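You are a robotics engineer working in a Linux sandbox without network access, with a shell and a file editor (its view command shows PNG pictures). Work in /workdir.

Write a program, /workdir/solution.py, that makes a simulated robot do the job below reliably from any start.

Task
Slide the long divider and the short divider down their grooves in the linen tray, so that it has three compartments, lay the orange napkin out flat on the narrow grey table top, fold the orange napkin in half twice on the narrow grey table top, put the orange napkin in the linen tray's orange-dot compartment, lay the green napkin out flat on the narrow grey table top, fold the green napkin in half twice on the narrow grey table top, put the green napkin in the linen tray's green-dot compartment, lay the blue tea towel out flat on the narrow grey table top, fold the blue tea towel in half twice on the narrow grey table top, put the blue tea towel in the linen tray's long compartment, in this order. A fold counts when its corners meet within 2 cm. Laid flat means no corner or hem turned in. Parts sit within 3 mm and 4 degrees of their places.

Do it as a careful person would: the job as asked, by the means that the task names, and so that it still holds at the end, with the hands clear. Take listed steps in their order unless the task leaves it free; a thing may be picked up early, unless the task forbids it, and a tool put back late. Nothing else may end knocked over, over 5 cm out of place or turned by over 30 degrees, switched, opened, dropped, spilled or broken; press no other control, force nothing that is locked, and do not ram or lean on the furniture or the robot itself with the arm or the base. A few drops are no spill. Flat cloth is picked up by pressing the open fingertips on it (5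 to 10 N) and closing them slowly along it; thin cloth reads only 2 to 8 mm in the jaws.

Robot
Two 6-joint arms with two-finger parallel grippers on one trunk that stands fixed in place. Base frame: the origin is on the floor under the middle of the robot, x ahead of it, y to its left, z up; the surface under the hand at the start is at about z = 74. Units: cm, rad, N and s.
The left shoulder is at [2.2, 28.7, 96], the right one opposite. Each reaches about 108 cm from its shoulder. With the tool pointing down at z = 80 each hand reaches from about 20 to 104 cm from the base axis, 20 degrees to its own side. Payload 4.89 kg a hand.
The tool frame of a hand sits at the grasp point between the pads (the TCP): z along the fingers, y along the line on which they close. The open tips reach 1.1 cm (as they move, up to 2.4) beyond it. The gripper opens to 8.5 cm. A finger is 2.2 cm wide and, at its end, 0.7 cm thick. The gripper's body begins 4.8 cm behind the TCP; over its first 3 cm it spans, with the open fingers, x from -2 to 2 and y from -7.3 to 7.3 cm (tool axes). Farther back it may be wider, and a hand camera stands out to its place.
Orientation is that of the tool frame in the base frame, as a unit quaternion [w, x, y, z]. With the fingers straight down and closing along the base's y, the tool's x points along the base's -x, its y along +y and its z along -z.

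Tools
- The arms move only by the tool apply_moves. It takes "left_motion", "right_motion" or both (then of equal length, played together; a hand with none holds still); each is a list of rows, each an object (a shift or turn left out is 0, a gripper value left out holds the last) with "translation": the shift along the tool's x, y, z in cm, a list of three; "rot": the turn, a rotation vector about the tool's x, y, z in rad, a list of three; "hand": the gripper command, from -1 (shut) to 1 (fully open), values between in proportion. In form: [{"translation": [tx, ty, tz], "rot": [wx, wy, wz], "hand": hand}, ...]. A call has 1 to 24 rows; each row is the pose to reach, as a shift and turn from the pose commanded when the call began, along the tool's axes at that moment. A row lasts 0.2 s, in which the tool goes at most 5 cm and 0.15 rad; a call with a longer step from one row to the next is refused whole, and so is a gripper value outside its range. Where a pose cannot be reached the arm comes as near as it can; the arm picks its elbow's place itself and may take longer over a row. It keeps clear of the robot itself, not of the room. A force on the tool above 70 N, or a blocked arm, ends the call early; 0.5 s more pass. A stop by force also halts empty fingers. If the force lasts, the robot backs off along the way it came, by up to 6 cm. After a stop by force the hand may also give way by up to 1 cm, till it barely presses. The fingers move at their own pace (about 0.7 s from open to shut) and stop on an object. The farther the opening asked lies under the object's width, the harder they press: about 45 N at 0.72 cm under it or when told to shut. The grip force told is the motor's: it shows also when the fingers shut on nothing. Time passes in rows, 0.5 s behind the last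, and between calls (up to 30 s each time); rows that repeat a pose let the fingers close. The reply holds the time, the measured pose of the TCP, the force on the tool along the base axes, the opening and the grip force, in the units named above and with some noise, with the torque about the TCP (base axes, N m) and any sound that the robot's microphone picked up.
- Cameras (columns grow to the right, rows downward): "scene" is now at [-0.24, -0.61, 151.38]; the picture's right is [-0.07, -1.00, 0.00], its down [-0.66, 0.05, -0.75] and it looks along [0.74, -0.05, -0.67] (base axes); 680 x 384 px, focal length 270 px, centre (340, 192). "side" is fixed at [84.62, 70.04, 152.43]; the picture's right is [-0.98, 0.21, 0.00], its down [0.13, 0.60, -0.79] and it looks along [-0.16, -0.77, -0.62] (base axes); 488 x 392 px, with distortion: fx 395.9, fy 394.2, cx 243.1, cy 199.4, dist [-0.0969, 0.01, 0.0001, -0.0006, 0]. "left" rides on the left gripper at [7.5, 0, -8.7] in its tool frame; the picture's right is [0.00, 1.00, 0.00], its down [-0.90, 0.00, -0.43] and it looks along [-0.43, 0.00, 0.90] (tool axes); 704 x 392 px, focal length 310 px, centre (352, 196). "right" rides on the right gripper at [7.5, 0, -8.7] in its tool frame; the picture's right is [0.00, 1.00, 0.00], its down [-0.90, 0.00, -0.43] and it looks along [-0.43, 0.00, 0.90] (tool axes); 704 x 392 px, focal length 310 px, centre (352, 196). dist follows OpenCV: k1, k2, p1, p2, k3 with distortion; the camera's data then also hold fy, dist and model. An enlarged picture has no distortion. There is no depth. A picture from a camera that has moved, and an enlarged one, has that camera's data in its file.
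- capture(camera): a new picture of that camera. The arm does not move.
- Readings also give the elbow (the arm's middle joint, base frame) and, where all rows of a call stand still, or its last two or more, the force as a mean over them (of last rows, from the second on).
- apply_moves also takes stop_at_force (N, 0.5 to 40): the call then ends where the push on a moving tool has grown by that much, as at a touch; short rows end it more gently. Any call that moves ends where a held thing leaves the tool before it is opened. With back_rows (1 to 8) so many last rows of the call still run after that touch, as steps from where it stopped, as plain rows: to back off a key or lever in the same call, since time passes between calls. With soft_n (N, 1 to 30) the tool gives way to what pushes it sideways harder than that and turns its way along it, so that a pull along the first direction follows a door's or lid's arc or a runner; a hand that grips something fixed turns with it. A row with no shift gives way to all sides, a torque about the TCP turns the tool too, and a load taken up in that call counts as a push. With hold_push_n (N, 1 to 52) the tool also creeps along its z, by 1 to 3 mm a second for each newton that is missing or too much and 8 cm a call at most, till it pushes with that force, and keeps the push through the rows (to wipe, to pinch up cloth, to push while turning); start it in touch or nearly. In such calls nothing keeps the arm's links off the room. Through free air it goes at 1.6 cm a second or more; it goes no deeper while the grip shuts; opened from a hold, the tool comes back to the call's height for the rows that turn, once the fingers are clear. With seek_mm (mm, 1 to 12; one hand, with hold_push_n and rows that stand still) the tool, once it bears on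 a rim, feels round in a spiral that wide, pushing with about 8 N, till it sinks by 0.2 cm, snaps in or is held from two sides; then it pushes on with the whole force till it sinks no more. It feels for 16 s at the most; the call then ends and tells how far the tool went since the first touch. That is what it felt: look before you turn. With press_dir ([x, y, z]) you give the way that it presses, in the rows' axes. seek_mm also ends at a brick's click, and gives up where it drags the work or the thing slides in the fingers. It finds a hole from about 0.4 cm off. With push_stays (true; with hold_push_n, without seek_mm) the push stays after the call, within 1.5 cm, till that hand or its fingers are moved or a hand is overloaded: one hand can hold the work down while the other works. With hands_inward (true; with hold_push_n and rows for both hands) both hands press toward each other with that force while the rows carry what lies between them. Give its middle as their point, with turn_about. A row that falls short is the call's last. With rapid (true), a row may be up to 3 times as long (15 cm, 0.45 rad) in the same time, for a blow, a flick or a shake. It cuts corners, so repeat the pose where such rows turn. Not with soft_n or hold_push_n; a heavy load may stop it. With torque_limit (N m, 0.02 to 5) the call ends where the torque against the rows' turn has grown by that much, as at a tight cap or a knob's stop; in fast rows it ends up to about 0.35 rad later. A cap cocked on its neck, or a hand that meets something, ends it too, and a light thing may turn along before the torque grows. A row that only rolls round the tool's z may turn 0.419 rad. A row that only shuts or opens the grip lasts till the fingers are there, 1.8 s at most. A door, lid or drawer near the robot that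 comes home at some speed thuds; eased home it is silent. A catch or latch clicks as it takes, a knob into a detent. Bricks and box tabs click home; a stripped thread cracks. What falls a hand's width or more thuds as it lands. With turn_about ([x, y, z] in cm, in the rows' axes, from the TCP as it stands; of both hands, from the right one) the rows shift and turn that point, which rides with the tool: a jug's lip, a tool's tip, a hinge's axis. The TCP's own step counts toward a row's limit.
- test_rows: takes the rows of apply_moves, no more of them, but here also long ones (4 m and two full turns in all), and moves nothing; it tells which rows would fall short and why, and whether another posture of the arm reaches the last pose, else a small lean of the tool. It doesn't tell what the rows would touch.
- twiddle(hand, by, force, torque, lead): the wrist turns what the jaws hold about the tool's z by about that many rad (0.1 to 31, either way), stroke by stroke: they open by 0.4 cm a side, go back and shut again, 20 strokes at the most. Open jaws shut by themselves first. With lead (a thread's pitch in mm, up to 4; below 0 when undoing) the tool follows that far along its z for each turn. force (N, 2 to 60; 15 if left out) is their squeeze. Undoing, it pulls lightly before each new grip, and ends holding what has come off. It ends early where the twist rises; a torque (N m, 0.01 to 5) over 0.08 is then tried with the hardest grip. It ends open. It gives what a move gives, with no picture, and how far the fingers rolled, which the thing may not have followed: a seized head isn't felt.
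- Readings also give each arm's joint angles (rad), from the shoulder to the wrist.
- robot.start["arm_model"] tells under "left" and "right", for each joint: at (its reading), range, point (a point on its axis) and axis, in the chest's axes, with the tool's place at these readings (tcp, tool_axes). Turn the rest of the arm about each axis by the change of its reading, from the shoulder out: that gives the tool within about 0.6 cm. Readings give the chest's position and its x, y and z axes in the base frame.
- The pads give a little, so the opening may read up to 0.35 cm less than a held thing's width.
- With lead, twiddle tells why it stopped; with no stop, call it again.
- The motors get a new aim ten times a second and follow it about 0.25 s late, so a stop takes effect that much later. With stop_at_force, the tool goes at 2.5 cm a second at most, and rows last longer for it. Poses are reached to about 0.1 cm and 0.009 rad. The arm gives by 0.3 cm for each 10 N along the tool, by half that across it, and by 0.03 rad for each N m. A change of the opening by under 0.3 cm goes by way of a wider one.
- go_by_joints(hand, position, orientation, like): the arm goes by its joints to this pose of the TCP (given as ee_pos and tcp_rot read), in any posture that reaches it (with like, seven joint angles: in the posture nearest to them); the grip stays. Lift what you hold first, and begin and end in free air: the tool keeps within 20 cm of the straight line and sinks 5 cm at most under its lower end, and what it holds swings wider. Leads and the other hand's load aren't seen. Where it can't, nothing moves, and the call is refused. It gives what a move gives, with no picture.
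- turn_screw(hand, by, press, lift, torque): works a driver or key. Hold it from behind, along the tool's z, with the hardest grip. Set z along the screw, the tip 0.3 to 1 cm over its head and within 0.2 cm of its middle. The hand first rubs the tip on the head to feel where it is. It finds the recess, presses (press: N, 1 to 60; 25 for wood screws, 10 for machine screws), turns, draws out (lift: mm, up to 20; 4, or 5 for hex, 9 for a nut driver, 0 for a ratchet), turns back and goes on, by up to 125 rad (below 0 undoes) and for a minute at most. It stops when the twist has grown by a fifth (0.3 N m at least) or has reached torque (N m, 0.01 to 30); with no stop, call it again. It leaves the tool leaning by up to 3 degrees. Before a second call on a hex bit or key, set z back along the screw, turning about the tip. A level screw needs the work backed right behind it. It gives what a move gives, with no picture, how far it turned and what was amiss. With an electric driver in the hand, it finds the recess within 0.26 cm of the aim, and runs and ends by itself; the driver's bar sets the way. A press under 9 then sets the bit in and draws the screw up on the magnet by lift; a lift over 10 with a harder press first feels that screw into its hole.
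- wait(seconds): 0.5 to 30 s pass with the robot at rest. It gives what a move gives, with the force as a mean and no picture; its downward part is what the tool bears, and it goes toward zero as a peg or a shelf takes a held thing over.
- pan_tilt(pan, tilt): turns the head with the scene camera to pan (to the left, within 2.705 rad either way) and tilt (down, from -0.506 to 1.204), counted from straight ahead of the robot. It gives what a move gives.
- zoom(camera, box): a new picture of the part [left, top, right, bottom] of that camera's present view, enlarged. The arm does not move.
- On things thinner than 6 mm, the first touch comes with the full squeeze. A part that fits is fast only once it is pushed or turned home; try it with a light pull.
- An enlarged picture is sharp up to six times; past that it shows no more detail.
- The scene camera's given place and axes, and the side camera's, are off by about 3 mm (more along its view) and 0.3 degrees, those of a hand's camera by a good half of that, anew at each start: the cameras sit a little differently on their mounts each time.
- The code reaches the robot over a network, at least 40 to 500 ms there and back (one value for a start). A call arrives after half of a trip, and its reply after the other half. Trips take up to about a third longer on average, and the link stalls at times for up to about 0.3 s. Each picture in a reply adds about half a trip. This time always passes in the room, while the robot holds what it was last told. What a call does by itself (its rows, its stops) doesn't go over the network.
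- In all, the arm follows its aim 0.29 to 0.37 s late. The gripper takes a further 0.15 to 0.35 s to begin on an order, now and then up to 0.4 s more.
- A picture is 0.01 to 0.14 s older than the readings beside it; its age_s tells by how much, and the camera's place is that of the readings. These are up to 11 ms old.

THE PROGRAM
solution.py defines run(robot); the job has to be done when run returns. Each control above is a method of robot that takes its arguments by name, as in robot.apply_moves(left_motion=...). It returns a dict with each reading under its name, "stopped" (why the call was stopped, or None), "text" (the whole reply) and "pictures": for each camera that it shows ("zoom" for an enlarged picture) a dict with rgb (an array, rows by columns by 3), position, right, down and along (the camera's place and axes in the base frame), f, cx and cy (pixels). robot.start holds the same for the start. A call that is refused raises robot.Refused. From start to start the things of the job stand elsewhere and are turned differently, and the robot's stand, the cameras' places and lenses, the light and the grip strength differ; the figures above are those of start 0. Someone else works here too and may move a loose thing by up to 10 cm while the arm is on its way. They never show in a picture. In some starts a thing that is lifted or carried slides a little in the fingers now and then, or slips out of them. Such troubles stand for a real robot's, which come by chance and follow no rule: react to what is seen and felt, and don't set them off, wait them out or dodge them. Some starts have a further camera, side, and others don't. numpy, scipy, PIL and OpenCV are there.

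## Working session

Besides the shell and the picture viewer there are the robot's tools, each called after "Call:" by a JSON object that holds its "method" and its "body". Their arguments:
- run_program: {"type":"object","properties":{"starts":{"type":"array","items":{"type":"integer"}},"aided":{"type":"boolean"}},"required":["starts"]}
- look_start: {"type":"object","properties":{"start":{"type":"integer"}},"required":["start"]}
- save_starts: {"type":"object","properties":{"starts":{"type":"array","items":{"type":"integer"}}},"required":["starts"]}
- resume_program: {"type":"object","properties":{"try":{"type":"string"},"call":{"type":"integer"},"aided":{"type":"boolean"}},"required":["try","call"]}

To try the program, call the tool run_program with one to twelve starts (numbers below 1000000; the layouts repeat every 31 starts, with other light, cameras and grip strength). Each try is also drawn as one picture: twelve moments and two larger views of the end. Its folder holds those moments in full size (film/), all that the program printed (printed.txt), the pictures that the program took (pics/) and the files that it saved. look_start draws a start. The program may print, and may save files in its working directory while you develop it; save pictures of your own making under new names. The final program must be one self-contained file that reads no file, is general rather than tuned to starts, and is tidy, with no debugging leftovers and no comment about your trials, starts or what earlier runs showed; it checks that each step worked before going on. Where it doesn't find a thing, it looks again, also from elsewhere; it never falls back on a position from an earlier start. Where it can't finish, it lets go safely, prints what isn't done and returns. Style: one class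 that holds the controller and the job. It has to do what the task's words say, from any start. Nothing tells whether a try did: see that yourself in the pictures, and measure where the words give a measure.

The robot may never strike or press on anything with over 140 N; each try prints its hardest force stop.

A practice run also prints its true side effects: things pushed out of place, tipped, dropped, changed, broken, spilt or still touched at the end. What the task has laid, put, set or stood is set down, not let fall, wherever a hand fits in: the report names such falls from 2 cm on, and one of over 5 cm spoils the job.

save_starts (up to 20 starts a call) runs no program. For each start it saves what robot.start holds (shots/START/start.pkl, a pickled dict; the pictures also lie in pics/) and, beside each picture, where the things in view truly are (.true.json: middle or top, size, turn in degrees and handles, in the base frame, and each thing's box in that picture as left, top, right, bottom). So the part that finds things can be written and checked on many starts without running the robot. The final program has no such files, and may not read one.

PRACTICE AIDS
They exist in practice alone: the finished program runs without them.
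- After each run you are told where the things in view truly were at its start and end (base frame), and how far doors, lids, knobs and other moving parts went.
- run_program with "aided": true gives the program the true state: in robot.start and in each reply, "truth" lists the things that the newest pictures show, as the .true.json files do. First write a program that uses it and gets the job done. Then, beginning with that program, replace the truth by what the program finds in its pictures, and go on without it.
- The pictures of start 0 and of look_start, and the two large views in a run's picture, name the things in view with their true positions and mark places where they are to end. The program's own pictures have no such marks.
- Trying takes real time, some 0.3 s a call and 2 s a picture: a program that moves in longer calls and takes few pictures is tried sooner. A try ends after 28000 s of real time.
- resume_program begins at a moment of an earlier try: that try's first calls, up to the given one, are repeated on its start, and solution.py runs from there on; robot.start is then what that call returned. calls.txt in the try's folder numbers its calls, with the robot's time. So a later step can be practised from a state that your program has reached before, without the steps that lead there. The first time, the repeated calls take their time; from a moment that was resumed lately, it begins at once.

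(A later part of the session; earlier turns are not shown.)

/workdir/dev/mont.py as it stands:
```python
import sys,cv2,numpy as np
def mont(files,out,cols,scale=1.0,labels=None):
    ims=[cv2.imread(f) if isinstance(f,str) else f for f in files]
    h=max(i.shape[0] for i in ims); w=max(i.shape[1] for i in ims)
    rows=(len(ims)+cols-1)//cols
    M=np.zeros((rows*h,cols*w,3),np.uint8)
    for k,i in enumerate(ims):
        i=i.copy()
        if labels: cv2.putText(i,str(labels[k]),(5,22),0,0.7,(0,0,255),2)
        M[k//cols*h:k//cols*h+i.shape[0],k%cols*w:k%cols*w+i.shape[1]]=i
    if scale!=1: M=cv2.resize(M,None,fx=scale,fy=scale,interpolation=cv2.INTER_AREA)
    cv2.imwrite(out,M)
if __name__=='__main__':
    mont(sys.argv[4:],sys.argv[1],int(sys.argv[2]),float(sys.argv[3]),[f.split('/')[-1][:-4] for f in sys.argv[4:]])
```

```bash
cd /workdir && cat src/b_motion.py src/z_dev.py src/e4.py; cat dev/fake.py
```

```text
class LinenJob:
    """The controller and the job."""

    def __init__(self, robot):
        self.robot = robot
        self.readings = robot.start
        self.white = {name: white_balance(picture["rgb"])
                      for name, picture in robot.start["pictures"].items()}
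        self.mount = {name: np.zeros(6) for name in self.white}
        self.setup()

    # ------------------------------------------------------------ moving

    def command(self, name, **arguments):
        reply = getattr(self.robot, name)(**arguments)
        if "left_ee_pos" in reply:
            self.readings = reply
        return reply

    def tool_frame(self, hand):
        axes = Rotation.from_quat(np.roll(self.readings[hand + "_tcp_rot"], -1)).as_matrix()
        return np.array(self.readings[hand + "_ee_pos"], float), axes

    def where(self, hand):
        return pose_of(hand, *self.tool_frame(hand))

    def gap(self, hand):
        return self.readings[hand + "_finger_gap"]

    def force(self, hand):
        return np.array(self.readings.get(hand + "_mean force", self.readings[hand + "_contact_force"]))

    def rows(self, hand, poses, gaps):
        """Rows of apply_moves through these poses, from where the hand is now."""
        origin, start = self.tool_frame(hand)
        axes = tool_axes(poses)
        shifts = (poses[:, :3] - TIP * axes[:, :, 2] - origin) @ start
        turns = Rotation.from_matrix(start.T @ axes)
        rows, shift, turn = [], np.zeros(3), Rotation.identity()
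        for k, gap in enumerate(gaps):
            step, twist = shifts[k] - shift, (turn.inv() * turns[k]).as_rotvec()
            shift = shift + unit(step) * min(norm(step), 4.97)
            turn = turn * Rotation.from_rotvec(unit(twist) * min(norm(twist), 0.149))
            rows.append({"translation": shift.round(4).tolist(), "rot": turn.as_rotvec().round(5).tolist()})
            if gap is not None:
                rows[-1]["hand"] = float(np.clip(2 * gap / OPEN - 1, -1, 1))
        return rows

    def play(self, tracks, **options):
        """Plays tracks, hand -> (poses, gaps). Returns why they were stopped, or None."""
        count = max(len(poses) for poses, _ in tracks.values())
        for first in range(0, count, 24):
            part = slice(first, first + 24)
            motions = {hand + "_motion": self.rows(hand, np.array(poses)[part], gaps[part])
                       for hand, (poses, gaps) in tracks.items()}
            stopped = self.command("apply_moves", **motions, **options)["stopped"]
            if stopped:
                return stopped
        return None

    def plan(self, routes, speed):
        """Tracks of equal length through routes, hand -> waypoints; a waypoint is a pose, or
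        (pose, gap). The hands reach their k-th waypoints together, at `speed` cm/s at most."""
        last = {hand: self.where(hand) for hand in routes}
        tracks = {hand: ([], []) for hand in routes}
        fine = np.linspace(0, 1, 21)
        for k in range(max(map(len, routes.values()))):
            legs, cost = {}, np.full(len(fine) - 1, 1e-6)
            for hand, route in routes.items():
                waypoint = route[min(k, len(route) - 1)]
                goal, gap = waypoint if isinstance(waypoint, tuple) else (waypoint, None)
                leg = within_reach(hand, last[hand] + fine[:, None] * (goal - last[hand]))
                axes = tool_axes(leg)
                turns = Rotation.from_matrix(np.swapaxes(axes[:-1], 1, 2) @ axes[1:]).magnitude()
                steps = norm(np.diff(leg[:, :3] - TIP * axes[:, :, 2], axis=0))
                cost = np.max([cost, steps / (0.2 * speed), turns / 0.145], axis=0)
                legs[hand], last[hand] = (leg, gap), goal
            spent = np.concatenate([[0], np.cumsum(cost)])
            marks = np.linspace(0, spent[-1], int(np.ceil(spent[-1])) + 1)[1:]
            for hand, (leg, gap) in legs.items():
                tracks[hand][0].extend(np.array([np.interp(marks, spent, column) for column in leg.T]).T)
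                tracks[hand][1].extend([gap] * len(marks))
        return tracks

    def clearance(self, tracks):
        """The least distance between the arms along these tracks."""
        poses = [np.array(tracks[hand][0]) if hand in tracks else self.where(hand) for hand in HANDS]
        gaps = [self.gap(hand) for hand in HANDS]
        gaps += [gap for _, wanted in tracks.values() for gap in wanted if gap is not None]
        return arm_clearance(*poses, max(gaps)).min()

    def move(self, speed=24.0, **routes):
        """Moves the hands through free air; raises Trouble where they do not get there."""
        tracks = self.plan(routes, speed)
        now = arm_clearance(self.where("left"), self.where("right"))
        if self.clearance(tracks) < min(0.0, now - 0.5):
            raise Trouble("the arms would meet")
        stopped = self.play(tracks)
        if stopped:
            raise Trouble(stopped)
        for hand, (poses, _) in tracks.items():
            if norm(self.where(hand)[:3] - poses[-1][:3]) > 2:
                raise Trouble(f"the {hand} hand fell short")

    def feel(self, hand, goal, force, speed=2.5):
        """Moves a hand toward a pose till it meets this force. Returns whether it did."""
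        return bool(self.play(self.plan({hand: [goal]}, speed), stop_at_force=force))

    def set_gap(self, gap, *hands):
        self.play({hand: ([self.where(hand)], [gap]) for hand in hands})

    # ------------------------------------------------------------ looking

    def look(self, camera):
        picture = self.command("capture", camera=camera)["pictures"][camera]
        return View(picture, self.white[camera], self.mount[camera])

    def look_closely(self, camera, box):
        picture = self.command("zoom", camera=camera, box=[int(v) for v in box])["pictures"]["zoom"]
        return View(picture, self.white[camera], self.mount[camera])

    @staticmethod
    def viewpoint(hand, target, height, yaw, slant=0.3):
        """The pose from which the hand's camera sees a point of the table `slant` ahead."""
        camera = np.asarray(target[:2]) - heading(yaw) * height * np.tan(slant)
        return pose(camera + heading(yaw) * CAMERA_AT[0], TABLE_Z + height + CAMERA_AT[2] - TIP, yaw)

import time, json, traceback
STARTS={(81.7,-57.0):0,(83.5,-62.6):1,(82.7,-57.8):2,(82.7,-62.4):3,(81.3,-57.6):4,(82.3,-64.7):5,(84.8,-63.9):6,(81.9,-59.8):7,(81.3,-58.1):8,(82.6,-56.0):9,(83.2,-55.7):10,(83.8,-66.3):11,(84.5,-72.0):12,(82.3,-59.2):13,(83.1,-60.2):14,(82.8,-67.0):15,(82.5,-59.1):16,(81.8,-58.0):17,(84.6,-55.6):18,(85.8,-57.3):19,(81.7,-56.9):20,(83.2,-60.3):21,(82.8,-65.2):22,(82.8,-58.3):23,(80.9,-72.8):24,(84.0,-57.9):25,(83.2,-59.5):26,(85.8,-59.2):27,(82.6,-56.3):28,(83.0,-63.5):29,(82.9,-55.8):30}
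class Dev(LinenJob):
    def __init__(self,robot):
        self.T={}; self.t0=time.time(); self.f=open('log.txt','w'); self.np=0; self.nc=0; self.tag=''
        self.readings=robot.start
        self.take_truth(robot.start)
        if 'linen tray' in self.T:
            c=self.T['linen tray']['centre']
            self.layout=STARTS[min(STARTS,key=lambda k:np.hypot(k[0]-c[0],k[1]-c[1]))]
        super().__init__(robot)
    def take_truth(self,r):
        for t in r.get('truth',[]): self.T[t['name']]=t
    def note(self,*a):
        def f(x):
            if isinstance(x,(np.ndarray,float,np.floating)): return np.round(np.asarray(x,float),2).tolist()
            if isinstance(x,dict): return {k:f(v) for k,v in x.items()}
            if isinstance(x,(list,tuple)): return [f(v) for v in x]
            return x
        print(f"{self.readings.get('clock',0):6.1f} {time.time()-self.t0:5.0f} c{self.nc} p{self.np}",*[f(x) for x in a],file=self.f,flush=True)
    def command(self,name,**kw):
        r=super().command(name,**kw); self.nc+=1
        self.take_truth(r)
        if r.get('stopped') and 'by as much as was asked' not in r['stopped']: self.note('   STOP',r['stopped'][:140])
        for k in r:
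            if 'sound' in k or 'heard' in k: self.note('   SOUND',r[k])
        if name in ('capture','zoom'):
            pic=list(r['pictures'].values())[0]; self.np+=1
            import sys
            fr=sys._getframe(2); fn=fr.f_code.co_name
            n=f"p{self.np:03d}_{kw['camera']}{'Z' if name=='zoom' else ''}_{self.tag or fn}"
            cv2.imwrite(n+'.png',pic['rgb'][:,:,::-1],[cv2.IMWRITE_PNG_COMPRESSION,1])
            meta={k:(v.tolist() if isinstance(v,np.ndarray) else v) for k,v in pic.items() if k!='rgb'}
            meta['truth']=self.T; meta['now']={k:v for k,v in self.readings.items() if k.startswith(('left_','right_','clock'))}
            meta['white']=self.white[kw['camera']].tolist(); meta['mount']=self.mount[kw['camera']].tolist()
            json.dump(meta,open(n+'.json','w'))
        return r
    def show(self,tag,*hs):
        n=self.readings
        for h in hs: self.note(tag,h,self.where(h),'F',self.force(h),'gap',n[h+'_finger_gap'],'gf',n[h+'_grip_force'])
    def zoom_at(self,view,camera,point,half):
        u,v=view.project(point); h,w=view.hue.shape
        hh=max(view.focal*half/norm(np.asarray(point)-view.position),h/12); hw=hh*w/h
        u=np.clip(u,hw,w-hw); v=np.clip(v,hh,h-hh)
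        return self.look_closely(camera,[u-hw,v-hh,u+hw,v+hh])
    def corners(self,name): return np.array(self.T[name]['corners'])
LinenJob.setup=lambda s:None
def run(robot):
    b=Dev(robot)
    t=b.T['linen tray']; place=np.array([*t['centre'][:2],np.radians(t['yaw'])])
    b.move(left=[(b.viewpoint('left',[82,8],48,0,0.4),OPEN)],right=[(b.viewpoint('right',[82,-55],52,0,0.35),OPEN)])
    b.look('left'); b.look('right'); b.look('scene')
    b.move(left=[pose([52,35],105)])
    s=b.T['divider stand']; sp=np.array([*s['centre'][:2],np.radians(s['yaw'])])
    out=arm_bearing('right',place[:2])
    for yaw in (-1.57,0,1.57):
        b.move(right=[b.viewpoint('right',place,36,out+yaw,0.28)]); v=b.look('right')
    for k,pt in enumerate([(-0.4,17.3,78),(-0.4,-17.3,78),(-17.9,0,78)]):
        b.zoom_at(v,'right',placed(place,pt),1.5)
    for yaw,h in ((1.57,30),(0,28),(-1.57,30)):
        b.move(right=[b.viewpoint('right',sp[:2]+[0,0],h,sp[2]+yaw,0.3 if yaw else 0)]); v=b.look('right')
    L=b.T['long divider']; lp=np.array([*L['centre'][:2],np.radians(L['yaw'])])
    b.move(right=[b.viewpoint('right',lp[:2]+[0,-10],20,lp[2],0.7)]); v=b.look('right')
    b.zoom_at(v,'right',placed(lp,(0,-16.5,77)),3.5)
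    b.zoom_at(v,'right',placed(lp,(0,0,77)),3.5)
"""A kinematic stand-in for the robot, to catch slips in the code before a real try."""
import pickle,json,glob,numpy as np,os,sys,importlib.util
from scipy.spatial.transform import Rotation as Rot
class Fake:
    class Refused(Exception): pass
    def __init__(s,k):
        s.start=pickle.load(open(f'/workdir/shots/{k}/start.pkl','rb'))
        th={}
        for f in glob.glob(f'/workdir/shots/{k}/pics/*.true.json'):
            for t in json.load(open(f))['things']: th[t['name']]=t
        s.start['truth']=list(th.values()); s.r={k:v for k,v in s.start.items() if k!='pictures'}
    def apply_moves(s,**kw):
        s.r=dict(s.r)
        for h in ('left','right'):
            rows=kw.get(h+'_motion')
            if not rows: continue
            assert 1<=len(rows)<=24
            R=Rot.from_quat(np.roll(s.r[h+'_tcp_rot'],-1)); p=np.array(s.r[h+'_ee_pos'])
            s.r[h+'_ee_pos']=(p+R.apply(rows[-1]['translation'])).tolist(); s.r[h+'_tcp_rot']=np.roll((R*Rot.from_rotvec(rows[-1]['rot'])).as_quat(),1).tolist()
            for r in rows:
                if 'hand' in r: s.r[h+'_finger_gap']=max(0.15,(r['hand']+1)*4.25); s.r[h+'_grip_force']=30*(r['hand']<-0.9)
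            n=len(rows)
        s.r['clock']+=0.2*n+0.8
        return s.r
    def wait(s,seconds): return s.r
    def pan_tilt(s,**k): return s.r
    def capture(s,camera): return {'stopped':None,'pictures':{camera:s.start['pictures'][camera]}}
    def zoom(s,camera,box): return {'stopped':None,'pictures':{'zoom':s.start['pictures'][camera]}}
if __name__=='__main__':
    sp=importlib.util.spec_from_file_location('sol','/workdir/solution.py'); m=importlib.util.module_from_spec(sp); sp.loader.exec_module(m)
    os.makedirs('/tmp/fake',exist_ok=True); os.chdir('/tmp/fake')
    for k in map(int,sys.argv[1:]):
        for f in glob.glob('p*'): os.remove(f)
        f=Fake(k); m.run(f); print(k,'ok',f.r['clock'])
```

```bash
cd /workdir && ls runs; ls runs/006_start0; python3 dev/mont.py /tmp/m.png 2 1 runs/006_start0/p00[1-6]*.png; cat runs/006_start0/p001*.json | python3 -m json.tool | head -150 | tr -d ' \n'
```

```text
003_start0
004_start1
004_start11
004_start3
004_start9
005_start0
005_start1
005_start10
005_start13
005_start14
005_start16
005_start17
005_start2
005_start3
005_start4
005_start7
005_start8
006_start0
006_start10
006_start12
006_start14
006_start24
006_start3
006_start6
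006_start7
006_start8
006_start9
calls.txt
film
film.png
log.txt
p001_left_run.json
p001_left_run.png
p002_right_run.json
p002_right_run.png
p003_scene_run.json
p003_scene_run.png
p004_right_run.json
p004_right_run.png
p005_right_run.json
p005_right_run.png
p006_right_run.json
p006_right_run.png
p007_rightZ_zoom_at.json
p007_rightZ_zoom_at.png
p008_rightZ_zoom_at.json
p008_rightZ_zoom_at.png
p009_rightZ_zoom_at.json
p009_rightZ_zoom_at.png
p010_right_run.json
p010_right_run.png
p011_right_run.json
p011_right_run.png
p012_right_run.json
p012_right_run.png
p013_right_run.json
p013_right_run.png
p014_rightZ_zoom_at.json
p014_rightZ_zoom_at.png
p015_rightZ_zoom_at.json
p015_rightZ_zoom_at.png
pics
printed.txt
solution.py
{"position":[61.66,7.99,121.97],"right":[0.0005,1.0,0.0009],"down":[0.9031,-0.0008,0.4294],"along":[0.4294,0.0006,-0.9031],"f":310.1,"cx":352.0,"cy":196.0,"age_s":0.078,"truth":{"linentray":{"name":"linentray","centre":[81.7,-57.0,76.5],"size":[38.0,36.8,5.0],"yaw":-89.0,"tilt":0,"foot_top_z":[74.0,79.0]},"longdivider":{"name":"longdivider","centre":[66.7,-13.8,76.9],"size":[1.2,35.0,4.8],"yaw":1.0,"tilt":0,"foot_top_z":[74.5,79.3]},"shortdivider":{"name":"shortdivider","centre":[70.4,-13.7,76.9],"size":[0.6,17.3,4.8],"yaw":1.0,"tilt":0,"foot_top_z":[74.5,79.3]},"orangenapkin":{"name":"orangenapkin","centre":[85.6,-17.9,76.0],"corners":[[91.8,-8.8,74.6],[79.3,-14.9,74.1],[78.8,-23.3,74.8],[93.7,-21.4,74.7]],"top_z":79.4},"narrowgreytabletop":{"name":"narrowgreytabletop","top":[83.3,-27.0,74.0],"size":[132.0,44.6],"yaw":-90.0},"linentray'sorange-dotcompartment":{"name":"linentray'sorange-dotcompartment","top":[90.5,-47.4,74.6],"size":[17.5,17.3],"yaw":-89.0},"greennapkin":{"name":"greennapkin","centre":[74.5,22.8,75.8],"corners":[[78.6,
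```

View /tmp/m.png

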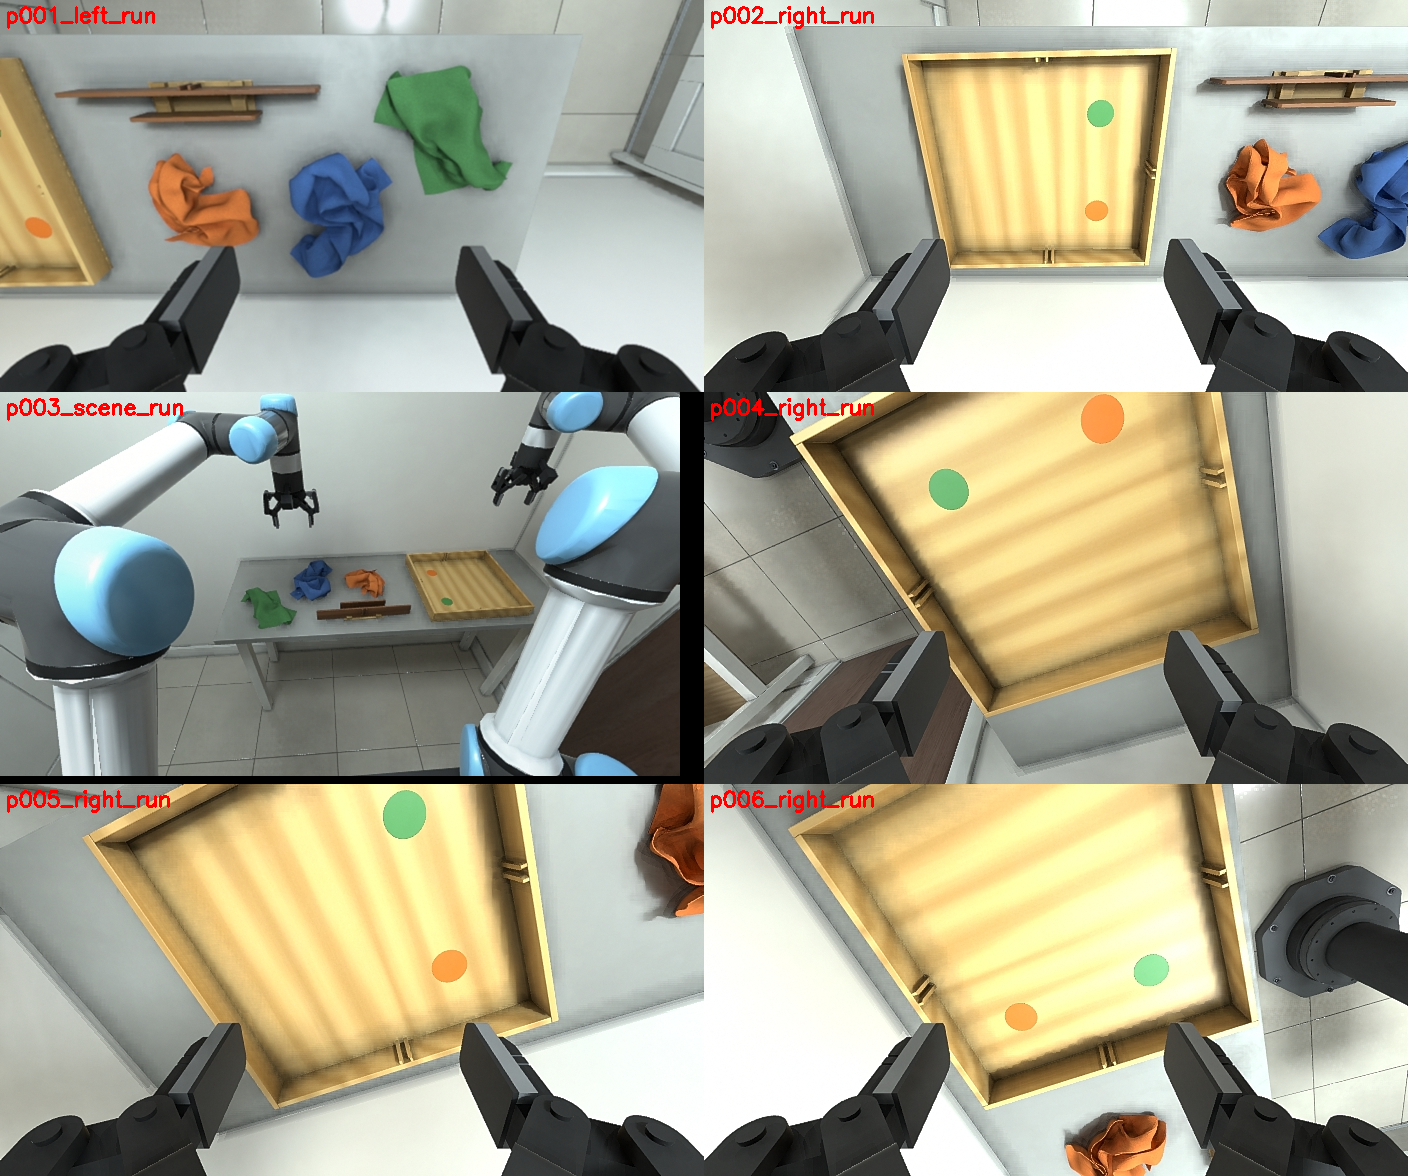

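```bash
cd /workdir && cat > /tmp/c.py <<'E'
import cv2,glob,numpy as np
ims=[]
for k in (0,3,6,7,8,9,10,12,14):
    im=cv2.imread(glob.glob(f'runs/006_start{k}/p011*.png')[0]); ims.append(im[:170])
ims.append(np.zeros_like(ims[0]))
cv2.imwrite('/tmp/m.png',np.vstack([np.hstack(ims[i:i+2]) for i in range(0,10,2)]))
E
python3 /tmp/c.py
```

```text
(no output)
```

View /tmp/m.png

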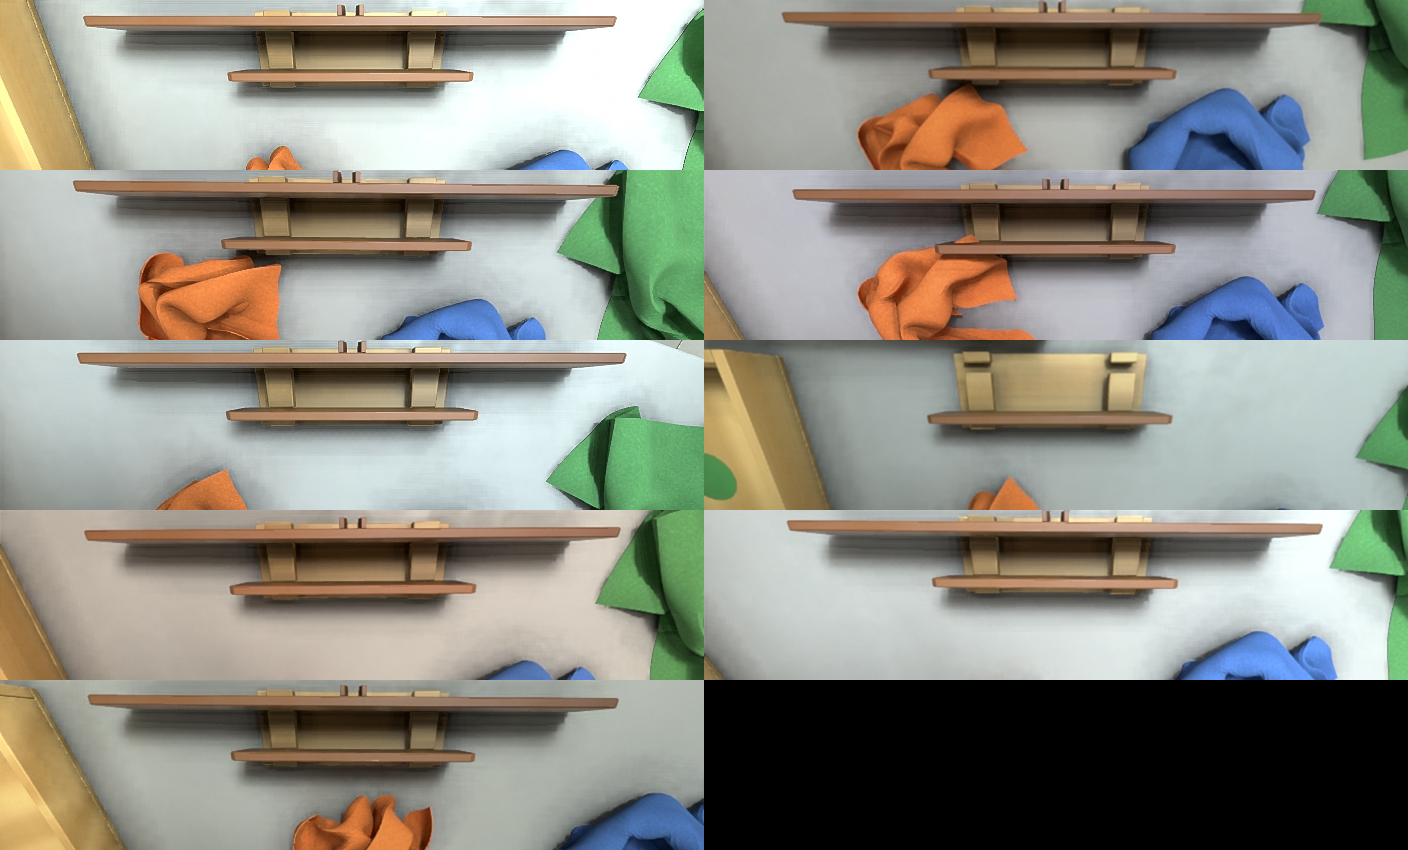

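```bash
cd /workdir && cat src/e3.py; ls runs/005_start0 runs/005_start0/film | head -70; cat runs/005_start0/log.txt | head -50
```

```text
NAMES=['orange napkin','green napkin','blue tea towel']
def run(robot):
    b=Base(robot)
    v={0:0,1:1,2:2,3:3,4:4,7:5,8:6,10:7,13:8,14:9,16:10,17:11}[b.layout]
    name=NAMES[v%3]; air=(v//3)%2==0
    b.log('variant',v,name,air)
    for n in NAMES[1:]:
        if n!=name:
            c=np.array(b.T[n]['centre'])
            b.move(left=(xyz(c,92),down(0),6),right=b.rest('right'))
            b.pinch({'left':(c,0.)},gap=6,closing=1)
            b.move(left=[(xyz(c,100),),([45,40,100],down(0)),(None,None,8.5)])
    c=np.array(b.T[name]['centre'])
    A='right' if name==NAMES[0] else 'left'; B=OTHER[A]
    b.move(**{A:(xyz(c,92),down(0),3),B:b.rest(B)})
    b.pinch({A:(c,0.)},gap=3,closing=1)
    big=name==NAMES[2]
    def hang(h,z,roll=0.,y=8):
        p=np.array([76,y,z]); return (p,down(azim(h,p),1.0 if big else 0.75)@rot([0,0,1],roll))
    b.move(**{A:[(xyz(c,105),),hang(A,132 if big else 122)]},hold=3)
    b.scene_zoom('hang0',[76,8,110],25)
    def take(h,tip,inward,tag):
        R=down(azim(h,tip),1.25)
        p=tip+inward-R[:,2]*0.9
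        b.move(**{h:(p-R[:,2]*14,R,7)})
        b.snap(tag+'_pre',h)
        k=b.corners(name); tip=k[np.argmin(np.linalg.norm(k-tip,axis=1))]
        p=tip+inward-R[:,2]*0.9
        b.move(**{h:[(p,R,7),(p,R,0)]},step=3)
        b.show(tag,h)
        b.snap(tag+'_post',h)
    k=b.corners(name); b.log(k,b.pose(A)[0]); i=int(np.argmin(k[:,2]))
    take(B,k[i],np.array([0,0,1.5]),'low')
    pa,Ra=b.pose(A); pb,Rb=b.pose(B); d=np.linalg.norm(pa-pb)
    mid=(pa[2]+pb[2])/2+5
    b.move(**{A:[([76,8+SIDE[A]*16,pa[2]-3],),([76,8+SIDE[A]*16,mid],),(None,None,8.5),([62,8+SIDE[A]*30,mid],down(azim(A,[76,8]),1.2))],
              B:[(pb+[0,0,6],),(xyz([76,8-SIDE[A]*max(0,d*0.7-16)],mid),hang(B,mid)[1]),(None,),(None,)]})
    top=140 if big else 126
    Rl=down(azim(A,[76,8]),1.57)
    b.move(**{B:hang(B,top),A:(np.array([76,8,top-33])-Rl[:,2]*32,Rl,8.5)},hold=3)
    for roll in (0,0.8,1.6):
        if roll: b.move(**{B:hang(B,top,roll*SIDE[B])},hold=3)
        b.scene_zoom('hang1',[76,8,top-24],30)
        b.snap('hang1',A)
        b.log('hang',b.corners(name),b.pose(B)[0])
    b.move(**{B:hang(B,top)},hold=3)
    b.scene_zoom('hang1',[76,8,top-24],30)
    k=b.corners(name); pb=b.pose(B)[0]
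    dist=np.linalg.norm(k-pb,axis=1); o=np.argsort(dist); i=o[0]
    def lay(width,length):
        y=20 if not big else 14
        Rh={h:down(SIDE[h]*-0.35,0.9) for h in HANDS}; Rd={h:down(SIDE[h]*-0.35,0.5) for h in HANDS}
        b.move(**{h:([80,y+SIDE[h]*(width/2-3),TABLE+length+5],Rh[h]) for h in HANDS})
        b.move(**{h:([96,y+SIDE[h]*(width/2-1.5),TABLE+length+4],Rh[h]) for h in HANDS},hold=2)
        b.scene_zoom('two',[96,y,92],30); b.log('two',b.corners(name)); b.show('two',*HANDS)
        b.move(**{h:[([91,y+SIDE[h]*(width/2-1.5),TABLE+length-3],Rh[h]),([72,y+SIDE[h]*(width/2-1.5),TABLE+10],Rd[h]),([63,y+SIDE[h]*(width/2-1.5),TABLE+7.5],Rd[h]),(None,None,5)] for h in HANDS},step=3.5)
        b.move(**{h:([57,y+SIDE[h]*(width/2),TABLE+15],) for h in HANDS})
        b.move(left=b.overhead('left',[83,y]),right=b.rest('right'))
        b.snap('laid','left'); b.log('laid',b.corners(name))
    if air:
        j=min(o[1:3],key=lambda j:dist[j]) if not big else o[2]
        if not big: j=min(o[1:3],key=lambda j:(k[j]-pb)@Rl[:,2])
        inward=unit(xyz(pb-k[j],0))*1.2+[0,0,0.3]
        take(A,k[j],inward,'side')
        lay(dist[j],dist[o[1]] if big else dist[j])
    else:
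        L=dist.max()
        s=SIDE[B]; y0=-8 if s>0 else 36; y1=36 if s>0 else -6
        b.move(**{A:b.rest(A)})
        R=b.lean(B,[86,y0,TABLE+L+3],azim(B,[86,y0]),least=0.7)
        b.move(**{B:[([84,y0,TABLE+L+3],R),([84,y0+s*8,TABLE+L-6],R),([84,y1-s*6,TABLE+12],b.lean(B,[84,y1,TABLE+10],azim(B,[84,y1]))),([84,y1,TABLE+3.5],),(None,None,6),([80,y1,TABLE+14],)]})
        b.move(left=b.overhead('left',[83,16]),right=b.rest('right'))
        b.snap('dragged','left'); b.log('dragged',b.corners(name))
        b.scene_zoom('dragged',[83,16,74],22)
runs/005_start0:
calls.txt
film
film.png
log.txt
p001_hang0.jpg
p001_hang0.json
p002_low_pre.jpg
p002_low_pre.json
p003_low_post.jpg
p003_low_post.json
p004_hang1.jpg
p004_hang1.json
p005_hang1.jpg
p005_hang1.json
p006_hang1.jpg
p006_hang1.json
p007_hang1.jpg
p007_hang1.json
p008_hang1.jpg
p008_hang1.json
p009_hang1.jpg
p009_hang1.json
p010_hang1.jpg
p010_hang1.json
p011_side_pre.jpg
p011_side_pre.json
p012_side_post.jpg
p012_side_post.json
p013_two.jpg
p013_two.json
p014_laid.jpg
p014_laid.json
pics
printed.txt
solution.py

runs/005_start0/film:
00_0s.png
01_10s.png
02_18s.png
03_26s.png
04_34s.png
05_41s.png
06_50s.png
07_55s.png
08_63s.png
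09_69s.png
10_78s.png
11_83s.png
   0.0     0 variant 0 orange napkin True
  10.0    37 pinched left [74.53, 22.86, 76.67] F [0.4, 0.6, 5.9] gap 0.45 gf 7.7
  23.1   107 pinched left [88.24, 5.3, 77.35] F [0.3, -1.9, 12.2] gap 0.61 gf 31.8
  25.6   129    short left 55.19 [45.0, 40.0, 100.0] [38.82, 0.3, 1.0]
  33.9   168 pinched right [85.83, -17.91, 76.62] F [1.9, -0.4, 8.3] gap 0.16 gf 44.6
  37.9   194 [[77.3, 14.5, 108.0], [73.2, 3.8, 108.2], [80.7, 2.4, 110.1], [83.8, 12.2, 113.2]] [75.95, 7.98, 121.74]
  44.8   221 low left [76.29, 14.74, 109.9] F [0.1, 0.1, -0.5] gap 0.19 gf 44.1
  51.9   255    short right 3.16 [49.96, -10.6, 93.03] [29.62, -0.0, 0.89]
  51.9   260 hang [[83.7, 10.3, 116.3], [72.8, 0.7, 103.8], [75.1, -0.6, 104.0], [85.1, 9.2, 116.3]] [76.04, 7.96, 126.03]
  55.1   273 hang [[78.0, 10.5, 116.4], [70.6, 0.5, 102.8], [71.2, -1.0, 103.2], [84.6, 6.6, 115.4]] [75.94, 8.06, 126.01]
  58.2   286 hang [[79.7, 12.7, 116.6], [69.5, 3.4, 101.0], [71.2, 1.3, 101.2], [84.3, 7.6, 116.2]] [75.96, 7.98, 126.0]
  68.6   321 side right [73.48, 5.14, 104.26] F [-0.4, -0.3, -0.1] gap 0.22 gf 44.7
  73.1   349 two [[104.3, 26.7, 89.4], [96.0, 29.6, 98.8], [98.4, 9.1, 96.8], [104.0, 7.8, 93.3]]
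  73.1   349 two left [95.86, 29.62, 100.48] F [-0.4, 1.1, -0.1] gap 0.19 gf 44.5
  73.1   349 two right [96.12, 10.23, 100.5] F [-1.3, 0.4, 0.4] gap 0.14 gf 44.6
  82.5   375 laid [[61.6, 28.9, 76.6], [58.9, 10.8, 73.2], [71.9, 7.4, 74.1], [75.7, 25.9, 74.1]]
```

```bash
cd /workdir && python3 dev/mont.py /tmp/m.png 3 0.65 $(ls runs/005_start*/p*laid.jpg) $(ls runs/005_start*/p*dragged.jpg | awk 'NR%2==1')
```

```text
(no output)
```

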